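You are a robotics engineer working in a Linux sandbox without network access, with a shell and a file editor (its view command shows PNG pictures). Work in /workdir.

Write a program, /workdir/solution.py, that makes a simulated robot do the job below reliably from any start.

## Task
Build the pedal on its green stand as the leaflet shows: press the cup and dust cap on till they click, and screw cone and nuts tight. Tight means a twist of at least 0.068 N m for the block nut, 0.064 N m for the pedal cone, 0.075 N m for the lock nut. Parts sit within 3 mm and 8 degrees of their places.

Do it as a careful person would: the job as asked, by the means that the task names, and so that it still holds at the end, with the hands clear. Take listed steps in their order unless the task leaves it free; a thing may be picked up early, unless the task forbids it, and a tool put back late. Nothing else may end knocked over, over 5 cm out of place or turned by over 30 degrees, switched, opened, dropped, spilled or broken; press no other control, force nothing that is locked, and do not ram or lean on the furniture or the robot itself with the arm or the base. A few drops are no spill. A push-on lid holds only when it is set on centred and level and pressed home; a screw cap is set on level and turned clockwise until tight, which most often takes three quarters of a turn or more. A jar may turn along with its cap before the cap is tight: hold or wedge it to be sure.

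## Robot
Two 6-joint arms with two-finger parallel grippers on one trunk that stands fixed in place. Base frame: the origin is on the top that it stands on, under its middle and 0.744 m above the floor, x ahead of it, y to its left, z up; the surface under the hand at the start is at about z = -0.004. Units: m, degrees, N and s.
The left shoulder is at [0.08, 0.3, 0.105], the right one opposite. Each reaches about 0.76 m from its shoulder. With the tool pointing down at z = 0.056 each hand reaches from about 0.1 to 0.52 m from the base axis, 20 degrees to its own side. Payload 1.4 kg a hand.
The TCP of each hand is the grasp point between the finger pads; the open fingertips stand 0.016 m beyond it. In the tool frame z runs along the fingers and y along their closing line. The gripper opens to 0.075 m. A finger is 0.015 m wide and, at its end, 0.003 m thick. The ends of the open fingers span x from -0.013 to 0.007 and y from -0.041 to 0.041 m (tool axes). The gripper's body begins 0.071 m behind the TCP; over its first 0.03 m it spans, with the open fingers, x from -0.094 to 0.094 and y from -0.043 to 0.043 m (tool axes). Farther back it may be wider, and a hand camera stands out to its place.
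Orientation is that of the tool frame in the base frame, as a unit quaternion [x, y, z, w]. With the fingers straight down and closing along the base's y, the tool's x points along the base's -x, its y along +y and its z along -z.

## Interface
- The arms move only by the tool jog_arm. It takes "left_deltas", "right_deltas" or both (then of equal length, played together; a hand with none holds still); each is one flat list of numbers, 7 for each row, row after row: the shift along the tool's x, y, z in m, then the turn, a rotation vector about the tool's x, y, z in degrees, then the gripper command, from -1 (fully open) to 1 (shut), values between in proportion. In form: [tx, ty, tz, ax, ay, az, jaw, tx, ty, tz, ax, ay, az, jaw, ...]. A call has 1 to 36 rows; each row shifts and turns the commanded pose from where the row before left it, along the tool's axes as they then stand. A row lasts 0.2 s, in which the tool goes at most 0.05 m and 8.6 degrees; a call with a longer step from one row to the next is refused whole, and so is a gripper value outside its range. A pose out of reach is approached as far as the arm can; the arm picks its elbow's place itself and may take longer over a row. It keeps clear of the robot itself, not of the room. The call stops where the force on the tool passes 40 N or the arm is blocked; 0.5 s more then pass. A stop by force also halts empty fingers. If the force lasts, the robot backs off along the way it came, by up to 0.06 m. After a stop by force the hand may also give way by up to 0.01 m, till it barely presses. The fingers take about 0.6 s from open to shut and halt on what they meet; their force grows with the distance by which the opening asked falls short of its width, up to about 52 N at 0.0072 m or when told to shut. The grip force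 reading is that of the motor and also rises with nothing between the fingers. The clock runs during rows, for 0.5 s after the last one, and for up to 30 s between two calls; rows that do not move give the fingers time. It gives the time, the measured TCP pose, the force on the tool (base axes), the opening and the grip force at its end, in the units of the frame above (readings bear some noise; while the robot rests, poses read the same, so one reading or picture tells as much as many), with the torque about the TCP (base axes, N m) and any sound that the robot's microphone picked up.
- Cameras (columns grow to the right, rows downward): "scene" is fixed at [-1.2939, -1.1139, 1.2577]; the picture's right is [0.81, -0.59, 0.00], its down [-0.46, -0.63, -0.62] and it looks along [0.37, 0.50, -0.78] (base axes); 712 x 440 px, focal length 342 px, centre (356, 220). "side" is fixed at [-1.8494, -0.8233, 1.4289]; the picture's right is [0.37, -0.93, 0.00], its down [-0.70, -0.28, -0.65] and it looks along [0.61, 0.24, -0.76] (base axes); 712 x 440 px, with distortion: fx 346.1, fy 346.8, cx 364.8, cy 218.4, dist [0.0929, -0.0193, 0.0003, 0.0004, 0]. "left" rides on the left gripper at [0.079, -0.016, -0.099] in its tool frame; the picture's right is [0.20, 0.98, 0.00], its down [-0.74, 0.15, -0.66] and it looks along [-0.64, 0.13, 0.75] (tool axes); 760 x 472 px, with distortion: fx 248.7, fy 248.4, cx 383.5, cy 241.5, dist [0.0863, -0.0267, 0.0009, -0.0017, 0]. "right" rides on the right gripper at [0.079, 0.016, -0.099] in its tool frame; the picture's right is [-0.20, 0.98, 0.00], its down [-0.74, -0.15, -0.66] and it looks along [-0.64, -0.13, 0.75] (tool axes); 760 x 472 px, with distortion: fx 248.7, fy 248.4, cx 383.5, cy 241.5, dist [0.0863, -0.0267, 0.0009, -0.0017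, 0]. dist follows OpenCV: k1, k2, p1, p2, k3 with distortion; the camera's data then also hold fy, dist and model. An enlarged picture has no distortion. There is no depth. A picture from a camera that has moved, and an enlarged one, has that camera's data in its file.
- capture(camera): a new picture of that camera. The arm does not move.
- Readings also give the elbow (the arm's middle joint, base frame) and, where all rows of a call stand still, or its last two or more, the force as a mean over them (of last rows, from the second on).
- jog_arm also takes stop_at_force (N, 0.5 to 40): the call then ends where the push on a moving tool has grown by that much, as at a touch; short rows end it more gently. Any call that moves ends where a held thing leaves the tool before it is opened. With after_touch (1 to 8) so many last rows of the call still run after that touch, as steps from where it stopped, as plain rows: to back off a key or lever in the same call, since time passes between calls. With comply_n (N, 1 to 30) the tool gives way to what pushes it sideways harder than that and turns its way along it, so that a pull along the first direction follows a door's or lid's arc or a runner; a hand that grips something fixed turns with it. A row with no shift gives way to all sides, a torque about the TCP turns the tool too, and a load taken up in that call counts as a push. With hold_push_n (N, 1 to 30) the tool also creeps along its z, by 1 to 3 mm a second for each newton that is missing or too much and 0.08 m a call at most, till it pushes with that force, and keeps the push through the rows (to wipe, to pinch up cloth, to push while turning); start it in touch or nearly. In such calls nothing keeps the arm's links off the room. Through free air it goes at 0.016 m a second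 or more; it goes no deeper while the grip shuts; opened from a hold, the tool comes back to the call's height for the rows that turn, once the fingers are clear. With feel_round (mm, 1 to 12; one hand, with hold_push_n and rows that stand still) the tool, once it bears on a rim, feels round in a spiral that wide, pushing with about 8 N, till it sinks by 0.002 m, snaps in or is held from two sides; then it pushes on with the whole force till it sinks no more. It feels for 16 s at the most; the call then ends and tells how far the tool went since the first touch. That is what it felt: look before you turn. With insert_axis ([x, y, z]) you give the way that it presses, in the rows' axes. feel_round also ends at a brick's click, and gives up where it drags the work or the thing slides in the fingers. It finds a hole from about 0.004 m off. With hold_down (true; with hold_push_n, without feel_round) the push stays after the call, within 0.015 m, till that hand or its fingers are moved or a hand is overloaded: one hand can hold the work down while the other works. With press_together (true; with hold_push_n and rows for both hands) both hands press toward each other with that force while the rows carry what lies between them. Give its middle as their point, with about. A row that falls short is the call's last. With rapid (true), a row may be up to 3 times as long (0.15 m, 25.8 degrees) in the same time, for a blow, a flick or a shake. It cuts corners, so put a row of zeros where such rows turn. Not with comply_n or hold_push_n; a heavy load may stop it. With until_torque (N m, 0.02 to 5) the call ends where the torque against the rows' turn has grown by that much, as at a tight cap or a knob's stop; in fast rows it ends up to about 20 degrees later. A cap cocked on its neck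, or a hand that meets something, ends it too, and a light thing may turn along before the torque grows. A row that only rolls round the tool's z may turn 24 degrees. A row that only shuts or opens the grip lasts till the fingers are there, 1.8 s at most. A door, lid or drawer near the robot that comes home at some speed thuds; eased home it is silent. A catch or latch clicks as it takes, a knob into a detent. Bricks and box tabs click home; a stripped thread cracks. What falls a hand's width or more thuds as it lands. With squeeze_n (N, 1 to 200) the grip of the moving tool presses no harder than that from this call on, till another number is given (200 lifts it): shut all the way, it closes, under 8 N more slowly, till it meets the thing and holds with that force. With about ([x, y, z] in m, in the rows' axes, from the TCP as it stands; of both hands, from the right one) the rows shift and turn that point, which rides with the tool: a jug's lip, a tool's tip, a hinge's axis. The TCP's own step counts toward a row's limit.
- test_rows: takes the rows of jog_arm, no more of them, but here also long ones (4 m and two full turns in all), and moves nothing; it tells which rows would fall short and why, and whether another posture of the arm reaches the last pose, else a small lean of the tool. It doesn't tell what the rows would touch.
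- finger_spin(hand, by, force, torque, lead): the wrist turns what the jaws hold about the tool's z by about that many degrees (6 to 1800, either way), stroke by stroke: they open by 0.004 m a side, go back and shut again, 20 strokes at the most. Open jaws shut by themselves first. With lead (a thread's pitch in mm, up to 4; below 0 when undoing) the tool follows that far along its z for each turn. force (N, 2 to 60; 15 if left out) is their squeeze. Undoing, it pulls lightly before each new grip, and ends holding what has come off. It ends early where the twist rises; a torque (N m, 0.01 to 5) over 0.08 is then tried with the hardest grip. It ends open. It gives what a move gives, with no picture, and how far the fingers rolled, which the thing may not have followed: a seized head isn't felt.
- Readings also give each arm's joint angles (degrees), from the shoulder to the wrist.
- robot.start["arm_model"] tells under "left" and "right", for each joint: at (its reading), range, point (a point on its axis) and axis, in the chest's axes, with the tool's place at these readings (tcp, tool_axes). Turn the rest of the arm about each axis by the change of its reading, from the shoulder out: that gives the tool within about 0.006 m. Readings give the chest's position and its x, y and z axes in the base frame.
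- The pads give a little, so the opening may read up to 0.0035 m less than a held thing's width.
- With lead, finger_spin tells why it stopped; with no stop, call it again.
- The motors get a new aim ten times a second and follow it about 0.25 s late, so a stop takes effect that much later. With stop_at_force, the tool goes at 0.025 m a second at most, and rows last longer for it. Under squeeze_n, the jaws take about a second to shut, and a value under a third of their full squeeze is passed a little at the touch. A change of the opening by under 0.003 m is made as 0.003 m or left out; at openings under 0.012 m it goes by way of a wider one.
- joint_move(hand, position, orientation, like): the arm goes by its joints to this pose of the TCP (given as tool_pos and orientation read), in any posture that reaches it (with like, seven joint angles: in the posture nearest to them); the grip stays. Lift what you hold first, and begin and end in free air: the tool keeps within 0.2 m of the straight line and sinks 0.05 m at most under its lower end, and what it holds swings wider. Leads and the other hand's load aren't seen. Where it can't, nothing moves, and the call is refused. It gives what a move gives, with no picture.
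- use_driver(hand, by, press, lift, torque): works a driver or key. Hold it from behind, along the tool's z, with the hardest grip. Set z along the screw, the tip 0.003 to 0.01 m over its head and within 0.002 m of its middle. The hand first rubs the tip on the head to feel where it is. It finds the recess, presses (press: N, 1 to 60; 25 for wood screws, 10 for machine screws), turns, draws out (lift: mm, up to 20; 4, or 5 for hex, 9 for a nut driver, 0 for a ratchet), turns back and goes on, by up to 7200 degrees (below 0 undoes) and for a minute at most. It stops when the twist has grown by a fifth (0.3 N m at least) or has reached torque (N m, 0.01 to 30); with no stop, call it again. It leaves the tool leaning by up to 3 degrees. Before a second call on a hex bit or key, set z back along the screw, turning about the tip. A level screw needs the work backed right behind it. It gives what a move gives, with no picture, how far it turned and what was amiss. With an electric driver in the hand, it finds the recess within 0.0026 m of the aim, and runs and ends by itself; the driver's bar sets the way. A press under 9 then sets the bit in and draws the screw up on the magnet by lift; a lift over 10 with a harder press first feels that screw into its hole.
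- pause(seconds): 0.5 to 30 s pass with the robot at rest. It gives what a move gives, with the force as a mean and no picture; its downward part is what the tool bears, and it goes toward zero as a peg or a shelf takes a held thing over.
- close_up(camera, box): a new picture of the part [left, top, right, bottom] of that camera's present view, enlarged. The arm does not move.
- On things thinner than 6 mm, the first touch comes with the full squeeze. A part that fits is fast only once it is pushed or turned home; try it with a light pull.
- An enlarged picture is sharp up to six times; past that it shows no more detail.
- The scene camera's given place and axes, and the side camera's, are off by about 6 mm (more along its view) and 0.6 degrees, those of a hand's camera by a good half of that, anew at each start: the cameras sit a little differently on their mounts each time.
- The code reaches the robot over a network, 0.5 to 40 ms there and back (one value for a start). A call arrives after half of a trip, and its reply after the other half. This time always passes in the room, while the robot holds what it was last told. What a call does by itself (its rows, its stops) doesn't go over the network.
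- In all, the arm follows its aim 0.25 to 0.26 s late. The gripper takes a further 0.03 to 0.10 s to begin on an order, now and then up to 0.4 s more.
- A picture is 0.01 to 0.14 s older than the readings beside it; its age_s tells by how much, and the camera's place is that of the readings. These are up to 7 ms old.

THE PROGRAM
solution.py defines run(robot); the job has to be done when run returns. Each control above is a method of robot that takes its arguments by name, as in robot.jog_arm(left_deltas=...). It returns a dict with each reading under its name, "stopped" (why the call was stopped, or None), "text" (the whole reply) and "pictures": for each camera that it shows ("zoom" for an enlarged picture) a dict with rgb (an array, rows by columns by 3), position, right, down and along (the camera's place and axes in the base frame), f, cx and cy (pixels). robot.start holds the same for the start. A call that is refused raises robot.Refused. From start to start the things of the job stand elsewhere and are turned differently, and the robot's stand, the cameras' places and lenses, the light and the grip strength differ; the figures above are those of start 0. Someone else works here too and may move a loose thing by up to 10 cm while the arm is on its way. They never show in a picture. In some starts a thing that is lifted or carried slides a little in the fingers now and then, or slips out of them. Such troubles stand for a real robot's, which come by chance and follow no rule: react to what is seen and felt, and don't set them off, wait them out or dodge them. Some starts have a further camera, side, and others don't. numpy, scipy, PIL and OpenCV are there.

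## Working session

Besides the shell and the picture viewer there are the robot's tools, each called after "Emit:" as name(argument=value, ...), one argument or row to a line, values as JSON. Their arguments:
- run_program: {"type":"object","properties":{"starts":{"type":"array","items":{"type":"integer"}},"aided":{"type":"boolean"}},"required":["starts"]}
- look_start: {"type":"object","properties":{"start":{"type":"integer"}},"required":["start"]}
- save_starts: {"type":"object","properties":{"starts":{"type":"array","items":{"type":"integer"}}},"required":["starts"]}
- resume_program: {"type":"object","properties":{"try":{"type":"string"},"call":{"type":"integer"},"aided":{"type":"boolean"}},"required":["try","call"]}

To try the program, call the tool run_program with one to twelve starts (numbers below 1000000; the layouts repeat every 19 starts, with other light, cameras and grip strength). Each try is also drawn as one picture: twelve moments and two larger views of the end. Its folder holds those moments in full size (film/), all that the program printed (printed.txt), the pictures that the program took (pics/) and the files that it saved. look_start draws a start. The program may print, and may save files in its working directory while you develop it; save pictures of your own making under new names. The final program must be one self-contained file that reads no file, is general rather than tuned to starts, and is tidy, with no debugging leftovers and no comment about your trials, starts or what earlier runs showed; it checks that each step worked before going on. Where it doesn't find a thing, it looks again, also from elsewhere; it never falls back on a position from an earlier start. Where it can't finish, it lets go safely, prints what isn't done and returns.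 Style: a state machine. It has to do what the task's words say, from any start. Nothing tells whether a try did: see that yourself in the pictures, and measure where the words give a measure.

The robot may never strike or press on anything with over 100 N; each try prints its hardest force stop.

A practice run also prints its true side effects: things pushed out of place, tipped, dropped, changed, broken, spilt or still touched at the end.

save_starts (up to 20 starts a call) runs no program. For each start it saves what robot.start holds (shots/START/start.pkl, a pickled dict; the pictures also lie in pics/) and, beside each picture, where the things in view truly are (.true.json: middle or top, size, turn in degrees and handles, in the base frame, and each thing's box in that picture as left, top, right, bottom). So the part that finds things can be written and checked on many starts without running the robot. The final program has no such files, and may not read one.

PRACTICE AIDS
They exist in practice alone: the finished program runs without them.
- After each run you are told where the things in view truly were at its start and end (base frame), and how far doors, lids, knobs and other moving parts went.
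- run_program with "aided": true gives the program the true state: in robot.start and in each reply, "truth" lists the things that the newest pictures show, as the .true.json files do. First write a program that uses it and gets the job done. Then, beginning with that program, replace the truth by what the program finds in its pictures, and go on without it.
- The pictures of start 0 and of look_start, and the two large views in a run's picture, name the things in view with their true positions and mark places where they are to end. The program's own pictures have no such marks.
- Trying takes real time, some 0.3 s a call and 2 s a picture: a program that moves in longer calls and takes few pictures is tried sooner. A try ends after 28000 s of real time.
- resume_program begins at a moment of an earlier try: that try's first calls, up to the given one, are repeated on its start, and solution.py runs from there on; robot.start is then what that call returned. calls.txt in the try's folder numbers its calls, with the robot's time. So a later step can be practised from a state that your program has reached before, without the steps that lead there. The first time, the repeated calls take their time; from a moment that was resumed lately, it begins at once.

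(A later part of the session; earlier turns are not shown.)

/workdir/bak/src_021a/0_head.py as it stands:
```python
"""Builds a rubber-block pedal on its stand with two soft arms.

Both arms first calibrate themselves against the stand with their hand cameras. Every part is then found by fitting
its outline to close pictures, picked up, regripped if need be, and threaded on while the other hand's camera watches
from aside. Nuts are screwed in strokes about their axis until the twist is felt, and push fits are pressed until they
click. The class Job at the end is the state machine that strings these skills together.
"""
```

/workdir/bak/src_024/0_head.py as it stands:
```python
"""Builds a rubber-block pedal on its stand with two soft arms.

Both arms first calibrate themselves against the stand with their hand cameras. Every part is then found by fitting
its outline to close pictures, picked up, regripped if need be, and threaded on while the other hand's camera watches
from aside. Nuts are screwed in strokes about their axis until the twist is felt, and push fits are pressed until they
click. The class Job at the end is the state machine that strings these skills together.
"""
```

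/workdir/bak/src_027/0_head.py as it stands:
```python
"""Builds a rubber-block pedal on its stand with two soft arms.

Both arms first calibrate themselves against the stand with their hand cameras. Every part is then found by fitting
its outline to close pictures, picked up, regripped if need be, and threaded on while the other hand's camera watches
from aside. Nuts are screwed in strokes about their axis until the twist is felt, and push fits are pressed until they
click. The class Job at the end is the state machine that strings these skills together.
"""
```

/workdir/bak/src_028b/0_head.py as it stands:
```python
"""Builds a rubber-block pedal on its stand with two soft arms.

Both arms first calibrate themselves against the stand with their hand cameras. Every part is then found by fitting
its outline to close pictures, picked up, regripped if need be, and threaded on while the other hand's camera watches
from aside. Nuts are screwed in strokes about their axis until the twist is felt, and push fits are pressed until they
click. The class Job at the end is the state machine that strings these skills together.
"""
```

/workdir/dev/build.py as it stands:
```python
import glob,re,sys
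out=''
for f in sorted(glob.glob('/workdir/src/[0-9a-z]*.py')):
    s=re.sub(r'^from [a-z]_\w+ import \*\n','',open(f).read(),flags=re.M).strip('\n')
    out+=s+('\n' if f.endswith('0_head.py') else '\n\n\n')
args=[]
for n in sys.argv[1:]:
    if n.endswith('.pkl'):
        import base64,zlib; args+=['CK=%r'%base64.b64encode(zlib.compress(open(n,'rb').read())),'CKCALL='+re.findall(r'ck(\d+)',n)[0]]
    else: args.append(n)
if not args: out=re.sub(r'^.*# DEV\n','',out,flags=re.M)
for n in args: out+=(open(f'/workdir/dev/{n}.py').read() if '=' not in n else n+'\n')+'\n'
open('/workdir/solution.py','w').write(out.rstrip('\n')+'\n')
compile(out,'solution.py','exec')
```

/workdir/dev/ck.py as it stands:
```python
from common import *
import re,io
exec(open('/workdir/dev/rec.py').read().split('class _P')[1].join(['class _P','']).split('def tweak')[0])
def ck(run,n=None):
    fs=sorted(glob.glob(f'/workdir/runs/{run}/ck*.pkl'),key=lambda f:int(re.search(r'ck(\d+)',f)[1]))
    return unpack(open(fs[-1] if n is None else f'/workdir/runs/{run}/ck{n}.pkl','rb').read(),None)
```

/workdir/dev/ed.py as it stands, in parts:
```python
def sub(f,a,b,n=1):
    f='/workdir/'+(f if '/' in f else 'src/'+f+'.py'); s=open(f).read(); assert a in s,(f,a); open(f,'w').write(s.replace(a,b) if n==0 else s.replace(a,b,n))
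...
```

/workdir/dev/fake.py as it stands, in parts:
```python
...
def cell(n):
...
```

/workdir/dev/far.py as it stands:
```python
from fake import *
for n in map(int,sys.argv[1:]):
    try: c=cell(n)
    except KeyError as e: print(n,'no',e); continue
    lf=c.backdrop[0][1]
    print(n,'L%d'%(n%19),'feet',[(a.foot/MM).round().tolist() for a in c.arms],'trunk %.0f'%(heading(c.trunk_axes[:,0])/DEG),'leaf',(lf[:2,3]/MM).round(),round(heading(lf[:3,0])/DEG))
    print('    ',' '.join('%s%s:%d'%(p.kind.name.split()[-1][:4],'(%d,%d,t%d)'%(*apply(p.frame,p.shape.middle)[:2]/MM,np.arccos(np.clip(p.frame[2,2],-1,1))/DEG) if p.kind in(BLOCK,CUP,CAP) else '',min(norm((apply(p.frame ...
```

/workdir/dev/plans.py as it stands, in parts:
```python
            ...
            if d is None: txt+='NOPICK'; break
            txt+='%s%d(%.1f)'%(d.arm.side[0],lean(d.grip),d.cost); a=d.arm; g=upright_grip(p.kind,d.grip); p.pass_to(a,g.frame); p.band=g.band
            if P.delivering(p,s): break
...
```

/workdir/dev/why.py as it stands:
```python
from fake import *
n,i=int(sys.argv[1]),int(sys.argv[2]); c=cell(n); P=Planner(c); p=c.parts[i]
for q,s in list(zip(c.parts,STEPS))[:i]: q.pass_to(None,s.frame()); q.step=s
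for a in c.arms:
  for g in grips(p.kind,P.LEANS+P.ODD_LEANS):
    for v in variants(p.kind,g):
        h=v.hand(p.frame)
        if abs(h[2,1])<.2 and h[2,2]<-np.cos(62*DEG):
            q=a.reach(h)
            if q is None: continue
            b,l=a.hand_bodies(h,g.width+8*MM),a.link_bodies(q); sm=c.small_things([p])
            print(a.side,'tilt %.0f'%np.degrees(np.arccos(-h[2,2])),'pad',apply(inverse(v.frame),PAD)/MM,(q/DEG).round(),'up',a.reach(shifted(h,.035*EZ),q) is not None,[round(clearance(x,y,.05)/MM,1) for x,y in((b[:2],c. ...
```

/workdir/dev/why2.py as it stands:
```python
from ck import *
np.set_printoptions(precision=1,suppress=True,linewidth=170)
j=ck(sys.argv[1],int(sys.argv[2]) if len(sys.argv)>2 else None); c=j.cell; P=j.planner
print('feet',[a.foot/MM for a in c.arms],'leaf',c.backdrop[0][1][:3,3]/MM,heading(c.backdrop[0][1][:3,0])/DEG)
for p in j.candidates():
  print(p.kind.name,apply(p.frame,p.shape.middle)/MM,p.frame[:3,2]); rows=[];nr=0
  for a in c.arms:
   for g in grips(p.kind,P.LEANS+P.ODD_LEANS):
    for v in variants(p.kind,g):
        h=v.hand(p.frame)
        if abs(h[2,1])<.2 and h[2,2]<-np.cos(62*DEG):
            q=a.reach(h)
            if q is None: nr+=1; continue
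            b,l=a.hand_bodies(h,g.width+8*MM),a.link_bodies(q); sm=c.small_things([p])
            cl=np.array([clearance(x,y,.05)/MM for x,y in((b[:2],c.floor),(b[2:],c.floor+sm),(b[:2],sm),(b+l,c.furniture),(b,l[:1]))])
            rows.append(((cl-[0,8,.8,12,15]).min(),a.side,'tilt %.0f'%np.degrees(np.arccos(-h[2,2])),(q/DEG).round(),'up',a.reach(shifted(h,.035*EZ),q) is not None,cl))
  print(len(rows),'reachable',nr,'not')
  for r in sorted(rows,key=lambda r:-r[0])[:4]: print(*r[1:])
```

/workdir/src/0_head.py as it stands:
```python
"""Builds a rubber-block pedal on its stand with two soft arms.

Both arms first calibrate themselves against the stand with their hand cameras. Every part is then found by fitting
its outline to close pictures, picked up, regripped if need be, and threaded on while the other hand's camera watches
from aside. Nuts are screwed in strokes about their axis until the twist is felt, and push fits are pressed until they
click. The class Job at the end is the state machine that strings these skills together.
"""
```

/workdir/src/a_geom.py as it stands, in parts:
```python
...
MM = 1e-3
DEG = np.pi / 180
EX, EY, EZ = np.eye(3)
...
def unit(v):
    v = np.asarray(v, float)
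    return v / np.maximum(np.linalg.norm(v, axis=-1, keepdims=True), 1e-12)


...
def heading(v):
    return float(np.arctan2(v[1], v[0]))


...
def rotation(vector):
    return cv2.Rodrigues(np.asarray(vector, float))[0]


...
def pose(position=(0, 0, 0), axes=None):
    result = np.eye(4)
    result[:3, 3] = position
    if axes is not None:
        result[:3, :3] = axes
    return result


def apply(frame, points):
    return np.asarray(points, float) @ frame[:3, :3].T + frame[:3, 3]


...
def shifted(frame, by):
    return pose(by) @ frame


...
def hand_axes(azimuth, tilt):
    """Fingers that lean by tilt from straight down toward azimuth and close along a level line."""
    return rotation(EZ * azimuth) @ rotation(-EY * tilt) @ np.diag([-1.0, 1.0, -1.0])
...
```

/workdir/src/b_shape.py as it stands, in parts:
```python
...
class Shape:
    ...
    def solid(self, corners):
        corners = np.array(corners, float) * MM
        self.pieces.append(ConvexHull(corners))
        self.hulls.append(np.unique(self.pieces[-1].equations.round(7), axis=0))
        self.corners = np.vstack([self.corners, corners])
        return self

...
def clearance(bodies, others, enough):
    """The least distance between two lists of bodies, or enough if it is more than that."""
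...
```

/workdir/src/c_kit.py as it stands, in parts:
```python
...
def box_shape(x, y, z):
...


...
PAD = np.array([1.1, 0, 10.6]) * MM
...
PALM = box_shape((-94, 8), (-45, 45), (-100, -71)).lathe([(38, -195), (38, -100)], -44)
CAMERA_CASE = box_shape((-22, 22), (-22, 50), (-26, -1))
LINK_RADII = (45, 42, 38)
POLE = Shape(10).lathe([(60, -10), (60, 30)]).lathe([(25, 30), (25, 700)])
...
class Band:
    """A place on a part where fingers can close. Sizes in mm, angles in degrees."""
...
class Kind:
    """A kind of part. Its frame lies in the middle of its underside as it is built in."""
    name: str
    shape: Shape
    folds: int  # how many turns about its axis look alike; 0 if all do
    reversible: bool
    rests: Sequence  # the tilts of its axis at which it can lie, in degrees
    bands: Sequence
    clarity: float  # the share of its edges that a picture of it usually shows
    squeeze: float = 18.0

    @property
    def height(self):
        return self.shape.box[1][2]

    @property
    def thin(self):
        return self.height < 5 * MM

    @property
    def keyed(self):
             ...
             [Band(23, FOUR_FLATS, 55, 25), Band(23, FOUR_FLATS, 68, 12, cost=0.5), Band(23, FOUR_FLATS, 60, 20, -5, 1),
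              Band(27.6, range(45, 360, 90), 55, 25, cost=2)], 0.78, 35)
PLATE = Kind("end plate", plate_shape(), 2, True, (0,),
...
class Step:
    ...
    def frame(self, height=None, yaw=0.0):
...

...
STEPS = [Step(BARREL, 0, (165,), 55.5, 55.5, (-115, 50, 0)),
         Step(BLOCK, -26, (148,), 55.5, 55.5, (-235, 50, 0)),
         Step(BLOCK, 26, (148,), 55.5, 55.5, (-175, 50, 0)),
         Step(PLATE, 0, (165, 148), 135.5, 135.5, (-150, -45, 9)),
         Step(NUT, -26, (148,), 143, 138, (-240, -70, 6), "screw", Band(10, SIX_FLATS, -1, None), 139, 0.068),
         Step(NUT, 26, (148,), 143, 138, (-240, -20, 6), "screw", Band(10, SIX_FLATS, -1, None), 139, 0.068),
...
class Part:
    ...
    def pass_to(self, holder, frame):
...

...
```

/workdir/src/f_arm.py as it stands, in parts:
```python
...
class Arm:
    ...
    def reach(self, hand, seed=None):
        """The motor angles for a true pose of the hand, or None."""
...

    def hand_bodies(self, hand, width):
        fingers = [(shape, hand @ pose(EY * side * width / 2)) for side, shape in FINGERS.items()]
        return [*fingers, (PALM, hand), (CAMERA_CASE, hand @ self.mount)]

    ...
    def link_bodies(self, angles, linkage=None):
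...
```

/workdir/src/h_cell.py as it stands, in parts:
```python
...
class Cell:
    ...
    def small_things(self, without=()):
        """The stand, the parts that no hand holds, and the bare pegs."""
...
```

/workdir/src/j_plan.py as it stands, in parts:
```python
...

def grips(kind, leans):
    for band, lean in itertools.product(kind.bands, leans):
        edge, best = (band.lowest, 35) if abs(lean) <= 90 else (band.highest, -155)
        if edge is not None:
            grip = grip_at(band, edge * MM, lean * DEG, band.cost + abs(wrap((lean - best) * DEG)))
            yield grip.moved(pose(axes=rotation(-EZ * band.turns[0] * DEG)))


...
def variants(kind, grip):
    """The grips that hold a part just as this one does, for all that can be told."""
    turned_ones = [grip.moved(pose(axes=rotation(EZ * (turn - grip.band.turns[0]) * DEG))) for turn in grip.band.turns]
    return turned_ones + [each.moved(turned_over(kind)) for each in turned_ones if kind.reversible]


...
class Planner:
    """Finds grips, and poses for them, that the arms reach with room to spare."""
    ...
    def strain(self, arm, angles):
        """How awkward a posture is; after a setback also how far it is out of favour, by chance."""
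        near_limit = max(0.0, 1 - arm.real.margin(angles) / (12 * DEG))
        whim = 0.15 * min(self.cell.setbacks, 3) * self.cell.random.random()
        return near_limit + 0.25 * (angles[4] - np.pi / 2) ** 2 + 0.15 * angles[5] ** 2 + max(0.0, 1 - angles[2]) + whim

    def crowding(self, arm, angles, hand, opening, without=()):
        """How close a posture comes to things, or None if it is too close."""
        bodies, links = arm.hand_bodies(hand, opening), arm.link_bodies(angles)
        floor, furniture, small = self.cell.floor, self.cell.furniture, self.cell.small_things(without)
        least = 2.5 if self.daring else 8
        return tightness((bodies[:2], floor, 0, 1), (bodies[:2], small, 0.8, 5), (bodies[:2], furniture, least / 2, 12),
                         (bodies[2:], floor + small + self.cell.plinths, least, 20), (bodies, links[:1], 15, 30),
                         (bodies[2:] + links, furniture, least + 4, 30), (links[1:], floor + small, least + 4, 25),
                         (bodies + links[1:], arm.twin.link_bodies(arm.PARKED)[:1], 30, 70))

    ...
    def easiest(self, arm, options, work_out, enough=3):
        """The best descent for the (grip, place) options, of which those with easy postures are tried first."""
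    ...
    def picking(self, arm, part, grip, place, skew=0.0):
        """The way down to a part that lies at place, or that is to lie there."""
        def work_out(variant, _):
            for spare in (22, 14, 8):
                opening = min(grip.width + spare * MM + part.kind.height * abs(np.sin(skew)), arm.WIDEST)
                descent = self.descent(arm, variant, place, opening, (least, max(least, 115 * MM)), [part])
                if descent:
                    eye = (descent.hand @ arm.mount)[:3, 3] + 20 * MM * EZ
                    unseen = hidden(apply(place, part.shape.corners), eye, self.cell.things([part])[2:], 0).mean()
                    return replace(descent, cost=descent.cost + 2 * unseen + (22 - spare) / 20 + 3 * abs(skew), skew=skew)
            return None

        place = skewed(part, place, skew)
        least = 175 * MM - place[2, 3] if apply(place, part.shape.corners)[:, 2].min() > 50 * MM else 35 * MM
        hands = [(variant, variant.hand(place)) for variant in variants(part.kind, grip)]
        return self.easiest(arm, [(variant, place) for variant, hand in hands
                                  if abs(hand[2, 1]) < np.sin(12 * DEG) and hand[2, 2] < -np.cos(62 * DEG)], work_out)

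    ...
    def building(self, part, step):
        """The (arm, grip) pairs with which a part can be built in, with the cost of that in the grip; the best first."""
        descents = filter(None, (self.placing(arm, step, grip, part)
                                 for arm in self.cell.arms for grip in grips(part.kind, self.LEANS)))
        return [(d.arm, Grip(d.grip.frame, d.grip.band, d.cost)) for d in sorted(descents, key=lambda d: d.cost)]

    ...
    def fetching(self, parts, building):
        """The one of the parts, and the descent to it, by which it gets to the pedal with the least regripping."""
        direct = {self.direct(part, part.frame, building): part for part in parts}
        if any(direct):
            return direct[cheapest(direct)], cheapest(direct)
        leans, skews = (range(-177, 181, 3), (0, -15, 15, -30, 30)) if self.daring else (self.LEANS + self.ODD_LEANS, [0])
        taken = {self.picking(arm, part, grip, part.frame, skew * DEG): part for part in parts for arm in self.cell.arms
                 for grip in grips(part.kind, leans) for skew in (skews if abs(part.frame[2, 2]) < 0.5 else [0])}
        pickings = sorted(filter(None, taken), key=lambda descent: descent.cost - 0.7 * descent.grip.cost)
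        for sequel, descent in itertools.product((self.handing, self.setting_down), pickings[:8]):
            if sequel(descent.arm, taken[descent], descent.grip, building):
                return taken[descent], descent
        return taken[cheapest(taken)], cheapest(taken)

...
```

```bash
cd /workdir/dev; export PYTHONPATH=.:$PYTHONPATH; ls ../shots; python3 far.py 8 27 46 65 84 103 122 31 69 55 50 88 107 93; cat camv.py | head -40; ls ../pics
```

```text
0
1
10
103
107
11
122
14
15
16
18
19
2
21
22
23
27
28
29
31
4
44
45
46
49
5
50
51
52
53
55
6
60
65
66
69
7
8
84
88
89
93
8 L8 feet [[352.0, -311.0, 59.0], [477.0, 276.0, 59.0]] trunk 168 leaf [-54. 243.] -1
     barr:590 bloc(-183,3,t0):620 bloc(-326,-48,t90):727 plat:568 nut:639 nut:659 cup(109,50,t0):430 cage:380 cone:334 wash:363 nut:326 cap(304,52,t0):281
27 L8 feet [[352.0, -311.0, 56.0], [477.0, 276.0, 56.0]] trunk 168 leaf [-54. 243.] -1
     barr:590 bloc(-183,3,t0):620 bloc(-326,-48,t90):727 plat:568 nut:639 nut:659 cup(109,50,t0):430 cage:381 cone:334 wash:363 nut:326 cap(304,52,t0):281
46 L8 feet [[352.0, -311.0, 56.0], [477.0, 276.0, 56.0]] trunk 168 leaf [-54. 243.] -1
     barr:590 bloc(-183,3,t0):620 bloc(-326,-48,t90):727 plat:568 nut:639 nut:659 cup(109,50,t0):430 cage:380 cone:334 wash:363 nut:326 cap(304,52,t0):281
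65 L8 feet [[352.0, -311.0, 59.0], [477.0, 276.0, 59.0]] trunk 168 leaf [-54. 243.] -1
     barr:590 bloc(-183,3,t0):620 bloc(-326,-48,t90):727 plat:568 nut:639 nut:659 cup(109,50,t0):430 cage:380 cone:334 wash:363 nut:326 cap(304,52,t0):281
84 L8 feet [[352.0, -311.0, 52.0], [477.0, 276.0, 52.0]] trunk 168 leaf [-54. 243.] -1
     barr:590 bloc(-183,3,t0):620 bloc(-326,-48,t90):727 plat:568 nut:639 nut:659 cup(109,50,t0):430 cage:380 cone:334 wash:363 nut:326 cap(304,52,t0):281
103 L8 feet [[352.0, -311.0, 54.0], [477.0, 276.0, 54.0]] trunk 168 leaf [-54. 243.] -1
     barr:590 bloc(-183,3,t0):620 bloc(-326,-48,t90):727 plat:568 nut:639 nut:659 cup(109,50,t0):430 cage:380 cone:334 wash:363 nut:326 cap(304,52,t0):281
122 L8 feet [[352.0, -311.0, 57.0], [477.0, 276.0, 57.0]] trunk 168 leaf [-54. 243.] -1
     barr:590 bloc(-183,3,t0):620 bloc(-326,-48,t90):727 plat:568 nut:639 nut:659 cup(109,50,t0):430 cage:381 cone:334 wash:363 nut:326 cap(230,-40,t0):297
31 L12 feet [[434.0, -343.0, 54.0], [402.0, 257.0, 54.0]] trunk -177 leaf [ 63. 266.] 12
     barr:556 bloc(-161,-98,t0):642 bloc(-328,-102,t0):798 plat:629 nut:720 nut:699 cup(51,108,t0):380 cage:310 cone:268 wash:416 nut:376 cap(309,-60,t0):307
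69 L12 feet [[433.0, -343.0, 57.0], [402.0, 256.0, 57.0]] trunk -177 leaf [  5. 301.] 0
     barr:556 bloc(-161,-98,t0):642 bloc(-328,-102,t0):798 plat:628 nut:720 nut:699 cup(51,108,t0):380 cage:310 cone:268 wash:416 nut:376 cap(309,-60,t0):307
55 L17 feet [[354.0, -327.0, 54.0], [458.0, 264.0, 54.0]] trunk 170 leaf [160. 211.] 58
     barr:601 bloc(-152,-13,t90):595 bloc(-313,-18,t0):734 plat:577 nut:646 nut:668 cup(49,91,t26):442 cage:358 cone:312 wash:376 nut:340 cap(230,-40,t0):312
50 L12 feet [[-227.0, -293.0, 59.0], [372.0, -262.0, 59.0]] trunk 93 leaf [ 65. 259.] 1
     barr:361 bloc(-161,-98,t0):205 bloc(-328,-102,t0):216 plat:260 nut:223 nut:273 cup(51,108,t0):489 cage:371 cone:342 wash:343 nut:300 cap(309,-60,t0):210
88 L12 feet [[-227.0, -293.0, 59.0], [372.0, -262.0, 59.0]] trunk 93 leaf [ 65. 259.] 1
     barr:360 bloc(-161,-98,t0):205 bloc(-328,-102,t0):215 plat:259 nut:223 nut:273 cup(51,108,t0):488 cage:371 cone:342 wash:343 nut:299 cap(309,-60,t0):210
107 L12 feet [[-227.0, -293.0, 61.0], [372.0, -262.0, 61.0]] trunk 93 leaf [ 65. 259.] 1
     barr:361 bloc(-161,-98,t0):205 bloc(-328,-102,t0):216 plat:259 nut:223 nut:273 cup(51,108,t0):489 cage:371 cone:342 wash:343 nut:300 cap(309,-60,t0):210
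93 L17 feet [[-216.0, -258.0, 61.0], [381.0, -311.0, 61.0]] trunk 85 leaf [ 84. 265.] 7
     barr:324 bloc(-130,15,t0):286 bloc(-298,-89,t0):188 plat:223 nut:189 nut:239 cup(14,109,t0):433 cage:417 cone:391 wash:383 nut:343 cap(266,-64,t0):271
from common import *
ims=[]
for run,n in (('028_start44',149),('028_start49',91),('028_start89',3),('028_start89',2)):
    e=next(e for e in views(run) if e['n']==n); v=view(e); im=(255*(v.rgb/255.)**.5).astype(np.uint8).copy()
    h,w,m,_=e['arms'][e['side']=='left']
    c=v.project((h@m)[:3,3][None])[0]; k=1 if n>10 else 3
    M=np.array([[k,0,380-k*c[0]],[0,k,236-k*c[1]]]) if k>1 else np.eye(3)[:2]
    im=cv2.warpAffine(im,M,(760,472),flags=cv2.INTER_CUBIC)
    for box,F in ((((-22,22),(-22,50),(-26,-1)),h@m),(((-94,8),(-45,45),(-100,-71)),h)):
        P=np.array(list(itertools.product(*box)))*MM; px=v.project(apply(F,P))*k+M[:,2]
        for i in range(8):
            for b in (1,2,4):
                if not i&b: cv2.line(im,tuple(map(int,px[i])),tuple(map(int,px[i|b])),(255,255,0),1)
    ims.append(im[::-1,::-1])
cv2.imwrite('/workdir/pics/m.png',cv2.resize(np.vstack([np.hstack(ims[:2]),np.hstack(ims[2:])]),None,fx=.8,fy=.8,interpolation=cv2.INTER_AREA)[:,:,::-1])
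b_019_start1.png
b_019_start10.png
m.png
m1.png
m2.png
```

```bash
cd /workdir/dev; export PYTHONPATH=.:$PYTHONPATH; cat ed.py; cat > /tmp/e1.py <<'EOF'
from ed import *
sub('c_kit','''CAMERA_CASE = box_shape((-22, 22), (-22, 50), (-26, -1))
''','''CAMERA_CASE = box_shape((-13, 13), (-13, 13), (-25, 0)).solid(
    [(x, y + 0.75 * along, z + 0.65 * along - 12) for x, y, z in itertools.product((-5, 5), repeat=3) for along in (0, 80)])
CAMERA_ROOM = box_shape((-22, 22), (-22, 50), (-26, -1))
''')
sub('f_arm','''    def hand_bodies(self, hand, width):''','''    def hand_bodies(self, hand, width, camera=CAMERA_ROOM):''')
sub('f_arm','''(CAMERA_CASE, hand @ self.mount)]''','''(camera, hand @ self.mount)]''')
sub('j_plan','''        bodies, links = arm.hand_bodies(hand, opening), arm.link_bodies(angles)
        floor, furniture, small = self.cell.floor, self.cell.furniture, self.cell.small_things(without)
        least = 2.5 if self.daring else 8
''','''        camera, least = (CAMERA_CASE, 2.5) if self.daring else (CAMERA_ROOM, 8)
        bodies, links = arm.hand_bodies(hand, opening, camera), arm.link_bodies(angles)
        floor, furniture, small = self.cell.floor, self.cell.furniture, self.cell.small_things(without)
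''')
EOF
python3 /tmp/e1.py; grep -n "CAMERA_CASE" ../src/* *.py; cd ..; python3 dev/build.py rec WALL_LIMIT=10000; cd dev; python3 - <<'EOF'
from fake import *
c=cell(8)
for p in c.parts[1:3]: print(p.frame.round(3), apply(p.frame,[(0,0,0),(0,0,.08)]).round(3))
print(c.arms[0].told.limits/DEG); print(c.arms[0].real.points, c.arms[0].real.rest/DEG)
EOF
timeout 550 python3 plans.py 8
```

```text
def sub(f,a,b,n=1):
    f='/workdir/'+(f if '/' in f else 'src/'+f+'.py'); s=open(f).read(); assert a in s,(f,a); open(f,'w').write(s.replace(a,b) if n==0 else s.replace(a,b,n))
def cut(f,a,b,new):
    """replace from the start of a up to (not including) b; b=None: to the end"""
    f='/workdir/'+(f if '/' in f else 'src/'+f+'.py'); s=open(f).read(); i=s.index(a); j=len(s) if b is None else s.index(b,i+1); open(f,'w').write(s[:i]+new+s[j:])
../src/c_kit.py:57:CAMERA_CASE = box_shape((-13, 13), (-13, 13), (-25, 0)).solid(
../src/j_plan.py:127:        camera, least = (CAMERA_CASE, 2.5) if self.daring else (CAMERA_ROOM, 8)
[[ 0.98 -0.21  0.   -0.18]
 [ 0.21  0.98  0.    0.  ]
 [ 0.    0.    1.    0.  ]
 [ 0.    0.    0.    1.  ]] [[-0.18  0.    0.  ]
 [-0.18  0.    0.08]]
[[-0.28  0.   -0.96 -0.29]
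 [-0.96 -0.    0.28 -0.06]
 [ 0.    1.    0.   -0.  ]
 [ 0.    0.    0.    1.  ]] [[-0.29 -0.06 -0.  ]
 [-0.36 -0.04 -0.  ]]
[[-148.  173.]
 [ -88.  118.]
 [   2.  175.]
 [ -88.   88.]
 [   2.  178.]
 [-118.  118.]]
[[ 0.35 -0.31  0.06]
 [ 0.33 -0.31  0.1 ]
 [ 0.22 -0.28  0.34]
 [-0.02 -0.23  0.35]
 [-0.06 -0.22  0.27]
 [-0.02 -0.23  0.24]] [ 0.58 24.82 77.28 78.4  89.42  0.91]
8 barrel r60(0.9) | block l60(1.7) | block !NOPICK 29s | plate !l24(1.6) H>r-138(1.4) 29s | nut l42(1.2) T:l45/45 | nut !l50(1.1) T:l36/125 | cup l35(0.0) P:l28 | cage l35(0.6) | cone l35(0.0) T:l45/120 | washer l35(0.3) | nut l35(0.1) T:l45/120 | cap l35(0.4) P:l28
```

```bash
cd /workdir/dev; export PYTHONPATH=.:$PYTHONPATH; cat > /tmp/q.py <<'EOF'
from fake import *
c=cell(8); P=Planner(c); P.daring=True; a=c.arms[0]; p=c.parts[2]
for q,s in zip(c.parts[:2],STEPS): q.pass_to(None,s.frame()); q.step=s
ax=p.frame[:3,2]; e=p.frame[:3,3]; rad=unit((e-a.foot)*(1,1,0)); print(heading(ax)/DEG,heading(rad)/DEG)
for yaw in (0,-15):
  for roll in (-24,-12,0,12,24):
    row=[]
    for tilt in range(39,70,3):
        R=rotation(EZ*yaw*DEG)@rotation(ax*roll*DEG)@hand_axes(heading(ax),tilt*DEG)
        best=None
        for h in (0,4):
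            hand=pose(e+ax*.008+h*MM*EZ-R@PAD,R)
            for spare in range(40,-30,-2):
                an=a.reach(shifted(hand,rad*spare*MM))
                if an is not None: break
            b=a.hand_bodies(hand,.04,CAMERA_CASE)
            cl=clearance(b[2:],c.floor,.03)/MM; cs=clearance(b[2:],c.small_things([p]),.03)/MM
            lk=-1 if an is None else clearance(a.link_bodies(an)[1:],c.small_things([p]),.09)/MM
            if cl>0: row.append('%d/%d:s%d f%d t%d l%d'%(tilt,h,spare,cl,cs,lk))
    print(yaw,roll,' | '.join(row))
EOF
python3 /tmp/q.py
```

```text
164.0 158.51217661806638
0 -24 39/0:s-28 f21 t28 l-1 | 39/4:s-28 f25 t30 l-1 | 42/0:s-28 f15 t22 l-1 | 42/4:s-28 f19 t25 l-1 | 45/0:s-18 f9 t16 l90 | 45/4:s-18 f13 t19 l90 | 48/0:s-6 f2 t11 l90 | 48/4:s-6 f6 t13 l90 | 51/4:s6 f0 t8 l90
0 -12 39/0:s-28 f22 t20 l-1 | 39/4:s-28 f26 t23 l-1 | 42/0:s-28 f15 t15 l-1 | 42/4:s-28 f19 t18 l-1 | 45/0:s-22 f8 t10 l90 | 45/4:s-24 f12 t12 l90 | 48/0:s-10 f1 t8 l90 | 48/4:s-12 f5 t8 l90
0 0 39/0:s-28 f21 t13 l-1 | 39/4:s-28 f25 t17 l-1 | 42/0:s-28 f14 t8 l-1 | 42/4:s-28 f18 t10 l-1 | 45/0:s-28 f7 t6 l90 | 45/4:s-28 f11 t6 l90 | 48/0:s-14 f0 t6 l90 | 48/4:s-16 f4 t6 l90
0 12 39/0:s-28 f18 t6 l-1 | 39/4:s-28 f22 t10 l-1 | 42/0:s-28 f11 t2 l-1 | 42/4:s-28 f15 t4 l-1 | 45/0:s-28 f4 t4 l-1 | 45/4:s-28 f8 t4 l-1 | 48/4:s-20 f1 t5 l76
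0 24 39/0:s-28 f10 t0 l-1 | 39/4:s-28 f14 t2 l-1 | 42/0:s-28 f4 t0 l-1 | 42/4:s-28 f8 t0 l-1 | 45/4:s-28 f1 t1 l-1
-15 -24 39/0:s-28 f27 t30 l-1 | 39/4:s-28 f30 t30 l-1 | 42/0:s-28 f21 t30 l-1 | 42/4:s-28 f24 t30 l-1 | 45/0:s-28 f14 t30 l-1 | 45/4:s-28 f18 t30 l-1 | 48/0:s-28 f9 t30 l-1 | 48/4:s-28 f12 t30 l-1 | 51/0:s-18 f2 t30 l90 | 51/4:s-18 f5 t30 l90 | 54/4:s-6 f0 t30 l90
-15 -12 39/0:s-28 f24 t30 l-1 | 39/4:s-28 f28 t30 l-1 | 42/0:s-28 f18 t30 l-1 | 42/4:s-28 f21 t30 l-1 | 45/0:s-28 f12 t30 l-1 | 45/4:s-28 f15 t30 l-1 | 48/0:s-24 f6 t30 l90 | 48/4:s-24 f9 t30 l90 | 51/0:s-12 f0 t30 l90 | 51/4:s-12 f3 t30 l90
-15 0 39/0:s-28 f22 t30 l-1 | 39/4:s-28 f25 t30 l-1 | 42/0:s-28 f15 t30 l-1 | 42/4:s-28 f19 t30 l-1 | 45/0:s-28 f9 t30 l90 | 45/4:s-28 f13 t30 l-1 | 48/0:s-16 f2 t30 l90 | 48/4:s-18 f6 t30 l90
-15 12 39/0:s-28 f18 t30 l-1 | 39/4:s-28 f22 t30 l-1 | 42/0:s-28 f11 t30 l-1 | 42/4:s-28 f15 t30 l-1 | 45/0:s-20 f4 t30 l90 | 45/4:s-22 f8 t30 l90 | 48/4:s-10 f1 t30 l90
-15 24 39/0:s-28 f10 t30 l-1 | 39/4:s-28 f14 t30 l-1 | 42/0:s-24 f4 t30 l64 | 42/4:s-26 f8 t30 l69 | 45/4:s-14 f1 t30 l63
```

```bash
cd /workdir/dev; export PYTHONPATH=.:$PYTHONPATH; cat > /tmp/q.py <<'EOF'
from fake import *
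c=cell(8); P=Planner(c); P.daring=True; a=c.arms[0]; p=c.parts[2]
for q,s in zip(c.parts[:2],STEPS): q.pass_to(None,s.frame()); q.step=s
ax=p.frame[:3,2]; e=p.frame[:3,3]; rad=unit((e-a.foot)*(1,1,0)); print(heading(ax)/DEG,heading(rad)/DEG,e)
for yaw in (0,10):
  for roll in (-24,-30,-37,-45,24,37):
    row=[]
    for tilt in range(48,76,3):
        R=rotation(EZ*yaw*DEG)@rotation(ax*roll*DEG)@hand_axes(heading(ax),tilt*DEG)
        best=None
        for h in (4,8):
            hand=pose(e+ax*.007+rotation(ax*roll*DEG)@(h*MM*EZ)-R@PAD,R)
            for spare in range(60,-30,-2):
                an=a.reach(shifted(hand,rad*spare*MM))
                if an is not None: break
            b=a.hand_bodies(hand,.035,CAMERA_CASE)
            cl=clearance(b[2:],c.floor,.03)/MM; cs=clearance(b[2:],c.small_things([p]),.03)/MM; cf=clearance(b[:2],c.floor,.03)/MM
            if cl>1 and spare>0: row.append('%d/%d:s%d f%d t%d g%.1f'%(tilt,h,spare,cl,cs,cf))
    print(yaw,roll,' | '.join(row))
EOF
python3 /tmp/q.py; grep -h "grasp" ../runs/028*/log.txt | grep -E " 0\.023 | 0\.0276" | sed -E 's/.*width//' | awk '{printf "%.1f/%.1f/%d ", $1*1000,$2*1000,$3}'
```

```text
164.0 158.51217661806638 [-0.29 -0.06 -0.  ]
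0 -24 51/8:s6 f3 t11 g3.9
0 -30 51/8:s8 f3 t14 g2.0
0 -37 51/4:s10 f1 t14 g-3.3 | 51/8:s10 f4 t18 g-0.1
0 -45 48/4:s2 f6 t24 g-5.2 | 48/8:s2 f9 t28 g-2.9 | 51/4:s14 f1 t18 g-5.5 | 51/8:s12 f4 t22 g-4.0
0 24 
0 37 
10 -24 48/4:s4 f6 t1 g0.2 | 48/8:s4 f9 t5 g3.9 | 51/8:s14 f3 t-2 g3.3
10 -30 48/4:s10 f6 t3 g-1.5 | 48/8:s10 f10 t6 g1.4 | 51/8:s20 f3 t0 g0.6
10 -37 48/4:s16 f6 t5 g-3.3 | 48/8:s16 f9 t8 g-0.7 | 51/4:s26 f1 t-1 g-4.0 | 51/8:s26 f4 t1 g-1.6
10 -45 48/4:s24 f6 t7 g-5.9 | 48/8:s24 f9 t11 g-3.9 | 51/4:s32 f1 t0 g-5.9 | 51/8:s32 f4 t4 g-4.8
10 24 
10 37 
22.1/23.0/30 22.1/23.0/29 22.1/23.0/31 26.6/27.6/31 22.3/23.0/30 24.1/23.0/32 22.4/23.0/35 26.5/27.6/32 26.5/27.6/32 21.8/23.0/31 22.2/23.0/31 26.6/27.6/29 22.2/23.0/31 26.5/27.6/31 26.6/27.6/28 22.1/23.0/32 22.3/23.0/32 22.1/23.0/32 21.8/23.0/33 22.4/23.0/32 22.8/23.0/32 22.4/23.0/31 26.4/27.6/33 22.0/23.0/32 22.0/23.0/34 21.9/23.0/31 21.9/23.0/31 21.8/23.0/34 22.0/23.0/34 22.5/23.0/35 
```

```bash
cd /workdir/dev; export PYTHONPATH=.:$PYTHONPATH; cat > /tmp/e1.py <<'EOF'
from ed import *
sub('c_kit','''    squeeze: float = 18.0

''','''    squeeze: float = 18.0
    last_resorts: Sequence = ()  # further bands, for a part that lies at the very end of an arm's reach

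''')
sub('c_kit','''              Band(27.6, range(45, 360, 90), 55, 25, cost=2)], 0.78, 35)''','''              Band(27.6, range(45, 360, 90), 55, 25, cost=2)], 0.78, 35,
             [Band(width, range(turn, 360, 90), 69, None, 8, 3)
              for turn, width in ((0, 23), (15, 25), (28, 26), (62, 26), (75, 25))])''')
sub('j_plan','''def grips(kind, leans):
    for band, lean in itertools.product(kind.bands, leans):''','''def grips(bands, leans):
    for band, lean in itertools.product(bands, leans):''')
sub('j_plan','''for grip in grips(part.kind, self.LEANS)))''','''for grip in grips(part.kind.bands, self.LEANS)))''')
sub('j_plan','''        leans, skews = (range(-177, 181, 3), (0, -15, 15, -30, 30)) if self.daring else (self.LEANS + self.ODD_LEANS, [0])
''','''        bands, leans, skews = parts[0].kind.bands, self.LEANS + self.ODD_LEANS, [0]
        if self.daring:
            bands, leans, skews = [*bands, *parts[0].kind.last_resorts], range(-178, 181, 2), (0, -7, 7, -15, 15, -30, 30)
''')
sub('j_plan','''for grip in grips(part.kind, leans) for''','''for grip in grips(bands, leans) for''')
sub('j_plan','''        return self.easiest(arm, [(variant, place) for variant, hand in hands
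                                  if abs(hand[2, 1]) < np.sin(12 * DEG) and hand[2, 2] < -np.cos(62 * DEG)], work_out)''','''        slant, tilt = np.array((30, 76) if self.daring else (12, 62)) * DEG
        return self.easiest(arm, [(variant, place) for variant, hand in hands
                                  if abs(hand[2, 1]) < np.sin(slant) and hand[2, 2] < -np.cos(tilt)], work_out)''')
sub('j_plan','''        whim = 0.15 * min(self.cell.setbacks, 3) * self.cell.random.random()
        return near_limit + 0.25 * (angles[4] - np.pi / 2) ** 2 + 0.15 * angles[5] ** 2 + max(0.0, 1 - angles[2]) + whim''','''        stretched = max(0.0, 1 - angles[2]) + 6 * max(0.0, 0.55 - angles[2])
        whim = 0.15 * min(self.cell.setbacks, 3) * self.cell.random.random()
        return near_limit + stretched + 0.25 * (angles[4] - np.pi / 2) ** 2 + 0.15 * angles[5] ** 2 + whim''')
sub('dev/plans.py',"""txt+='%s%d(%.1f)'%(d.arm.side[0],lean(d.grip),d.cost);""","""txt+='%s%d(%.1f)'%(d.arm.side[0],lean(d.grip),d.cost)+('[t%d s%d e%d x%d]'%(d.grip.band.turns[0],d.skew/DEG,d.below[2]/DEG,d.grip.band.x) if P.daring else '');""")
EOF
python3 /tmp/e1.py; grep -n "grips(" *.py ../src/*;  cd ..; python3 dev/build.py rec WALL_LIMIT=10000; cd dev; export OMP_NUM_THREADS=1; (timeout 560 python3 plans.py 8 > /tmp/p1.txt 2>&1 &  timeout 560 python3 plans.py 55 > /tmp/p2.txt 2>&1; wait); cat /tmp/p1.txt /tmp/p2.txt
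```

```text
why.py:5:  for g in grips(p.kind,P.LEANS+P.ODD_LEANS):
why2.py:8:   for g in grips(p.kind,P.LEANS+P.ODD_LEANS):
../src/j_plan.py:64:def grips(bands, leans):
../src/j_plan.py:200:                                 for arm in self.cell.arms for grip in grips(part.kind.bands, self.LEANS)))
../src/j_plan.py:284:                 for grip in grips(bands, leans) for skew in (skews if abs(part.frame[2, 2]) < 0.5 else [0])}
8 barrel r60(0.9) | block l60(2.3) | block !l140(7.3)[t28 s0 e33 x8] H>r-130(1.0)[t0 s0 e102 x0] 129s | plate !l24(2.7)[t0 s0 e40 x21] H>r-138(1.4)[t0 s0 e69 x-21] 37s | nut l42(1.9) T:l45/45 | nut !l50(1.9)[t30 s0 e51 x0] T:l36/125 | cup l35(0.0) P:l28 | cage l35(0.6) | cone l35(0.0) T:l45/120 | washer l35(0.3) | nut l35(0.1) T:l45/120 | cap l35(0.4) P:l28
55 barrel l60(1.1) | block !l-38(4.1)[t0 s29 e81 x0] s>NOSET 155s | block !NOPICK 41s | plate !NOPICK 16s | nut l45(2.4) T:l45/40 | nut !l50(2.4)[t30 s0 e44 x0] T:l45/85 | cup !NOPICK P:l45 25s | cage !NOPICK 120s | cone l42(0.4) T:l45/75 | washer l42(1.1) | nut l42(0.4) T:l45/85 | cap l50(0.6) P:l36
```

```bash
cd /workdir/dev; export PYTHONPATH=.:$PYTHONPATH; cat > /tmp/e1.py <<'EOF'
from ed import *
sub('j_plan','''rotation(EZ * (turn - grip.band.turns[0]) * DEG)''','''rotation(EZ * (grip.band.turns[0] - turn) * DEG)''')
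sub('dev/why.py','grips(p.kind,','grips(p.kind.bands,'); sub('dev/why2.py','grips(p.kind,','grips(p.kind.bands,')
EOF
python3 /tmp/e1.py; cd ..; python3 dev/build.py rec WALL_LIMIT=10000; cd dev; ./go 1100 "8 1 0" "66 2 1"
```

```text
# sim8
barrel  set_u124 find53 pick21 put_o29 check0 [184 227s 68w 67c p69]
tread block  pick39 put_o45 check10 [276 321s 85w 85c p91]
tread block  pick0 <Impasse(no arm can take the tread block p91> recov4 find11 pick24 put_o0 regri28 put_o58 check0 [391 446s 239w 236c p127]
end plate  pick0 <Impasse(no arm can take the end plate p127> recov4 find16 pick38 put_o43 check0 [496 547s 261w 258c p159]
block nut  pick20 put_o19 check0 fix349 [832 935s 309w 305c p229]
block nut  pick31 put_o25 check0 fix211 [1028 1202s 342w 338c p271]
cup  pick31 put_o21 check0 fix!snap 29 [1117 1283s 359w 355c p297]
ball cage  pick31 put_o21 check10 [1185 1345s 376w 372c p316]
cone  pick18 put_o21 check0 fix276 [1402 1660s 415w 410c p367]
washer  pick12 <the fingers missed the washer p371> recov7 pick34 put_o27 check0 [1491 1740s 438w 433c p393]
lock nut  pick24 put_o19 check0 fix276 [1715 2059s 479w 474c p445]
dust cap  pick16 put_o24 check0 fix!snap 25 [1788 2124s 499w 493c p473]
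 finis12 <END p473> [1798 2136s 499w 494c p473]
clock 2136.3000000001757 wall 499.4628176689148 [('barrel', (55.5), False), ('tread block', (55.5), False), ('tread block', (55.5), False), ('end plate', (135.5), False), ('block nut', (138.0), np.True_), ('block nut', (138.0), np.True_), ('cup', (132.0), True), ('ball cage', (141.0), False), ('cone', (144.7), np.True_), ('washer', (154.6), False), ('lock nut', (156.5), np.True_), ('dust cap', (140.2), True)]
# sim66
barrel  set_u129 find39 pick32 put_o26 check0 [200 226s 65w 64c p72]
tread block  pick23 put_o31 check0 [250 280s 81w 80c p91]
tread block  pick20 put_o41 check0 [316 341s 97w 96c p113]
end plate  pick28 put_o29 check0 [381 398s 112w 110c p139]
block nut  pick28 put_o18 check0 fix211 [555 655s 143w 141c p181]
block nut  pick18 put_o23 check0 fix{moved cup [-0.03  }{moved cup [-0.09  }255 [770 951s 178w 175c p229]
cup  pick9 <the cup is not where it was p231> recov3 find22 pick36 put_o22 check0 fix!snap 31 [877 1074s 209w 206c p260]
ball cage  pick23 put_o20 check11 [930 1128s 227w 224c p277]
cone  pick36 put_o22 check0 fix250 [1146 1436s 263w 260c p325]
washer  pick22 put_o30 check0 [1208 1488s 279w 275c p345]
lock nut  pick39 put_o16 check0 fix234 [1416 1777s 311w 307c p389]
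dust cap  pick27 put_o0 regri39 put_o40 check0 fix!snap 25 [1553 1908s 345w 340c p427]
 finis10 <END p427> [1563 1918s 345w 340c p427]
clock 1918.200000000219 wall 345.2769978046417 [('barrel', (55.5), False), ('tread block', (55.5), False), ('tread block', (55.5), False), ('end plate', (135.5), False), ('block nut', (138.0), np.True_), ('block nut', (138.0), np.True_), ('cup', (132.0), True), ('ball cage', (141.0), False), ('cone', (144.7), np.True_), ('washer', (154.6), False), ('lock nut', (156.5), np.True_), ('dust cap', (140.2), True)]
```

```bash
cd /workdir; grep -h -A12 "Traceback" runs/0[12]*/log.txt | grep -E "Error|Refused" | cut -c1-160 | sort | uniq -c; df -h /workdir | tail -1; du -sh runs
```

```text
/dev/vda        252G   13G   70G  15% /
11G	runs
```

Emit:
save_starts(
  starts=[190,191,192,193,194,195,196,197,198,199,200,201,202,203,204,205,206,207,208],
)

```text
shots/190: start.pkl, pics/000_scene.true.json, pics/000_right.true.json, pics/000_left.true.json, pics/000_side.true.json
shots/191: start.pkl, pics/000_scene.true.json, pics/000_right.true.json, pics/000_left.true.json, pics/000_side.true.json
shots/192: start.pkl, pics/000_scene.true.json, pics/000_right.true.json, pics/000_left.true.json, pics/000_side.true.json
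start 193: the simulator could not run this start; take another
shots/194: start.pkl, pics/000_scene.true.json, pics/000_right.true.json, pics/000_left.true.json, pics/000_side.true.json
shots/195: start.pkl, pics/000_scene.true.json, pics/000_right.true.json, pics/000_left.true.json, pics/000_side.true.json
shots/196: start.pkl, pics/000_scene.true.json, pics/000_right.true.json, pics/000_left.true.json, pics/000_side.true.json
shots/197: start.pkl, pics/000_scene.true.json, pics/000_right.true.json, pics/000_left.true.json, pics/000_side.true.json
shots/198: start.pkl, pics/000_scene.true.json, pics/000_right.true.json, pics/000_left.true.json, pics/000_side.true.json
shots/199: start.pkl, pics/000_scene.true.json, pics/000_right.true.json, pics/000_left.true.json, pics/000_side.true.json
shots/200: start.pkl, pics/000_scene.true.json, pics/000_right.true.json, pics/000_left.true.json, pics/000_side.true.json
shots/201: start.pkl, pics/000_scene.true.json, pics/000_right.true.json, pics/000_left.true.json, pics/000_side.true.json
start 202: the simulator could not run this start; take another
start 203: the simulator could not run this start; take another
shots/204: start.pkl, pics/000_scene.true.json, pics/000_right.true.json, pics/000_left.true.json, pics/000_side.true.json
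shots/205: start.pkl, pics/000_scene.true.json, pics/000_right.true.json, pics/000_left.true.json, pics/000_side.true.json
shots/206: start.pkl, pics/000_scene.true.json, pics/000_right.true.json, pics/000_left.true.json, pics/000_side.true.json
start 207: the simulator could not run this start; take another
shots/208: start.pkl, pics/000_scene.true.json, pics/000_right.true.json, pics/000_left.true.json, pics/000_side.true.json
```

```bash
cd /workdir; python3 dev/build.py rec WALL_LIMIT=13500; cp -r src bak/src_029
```

```text
(no output)
```

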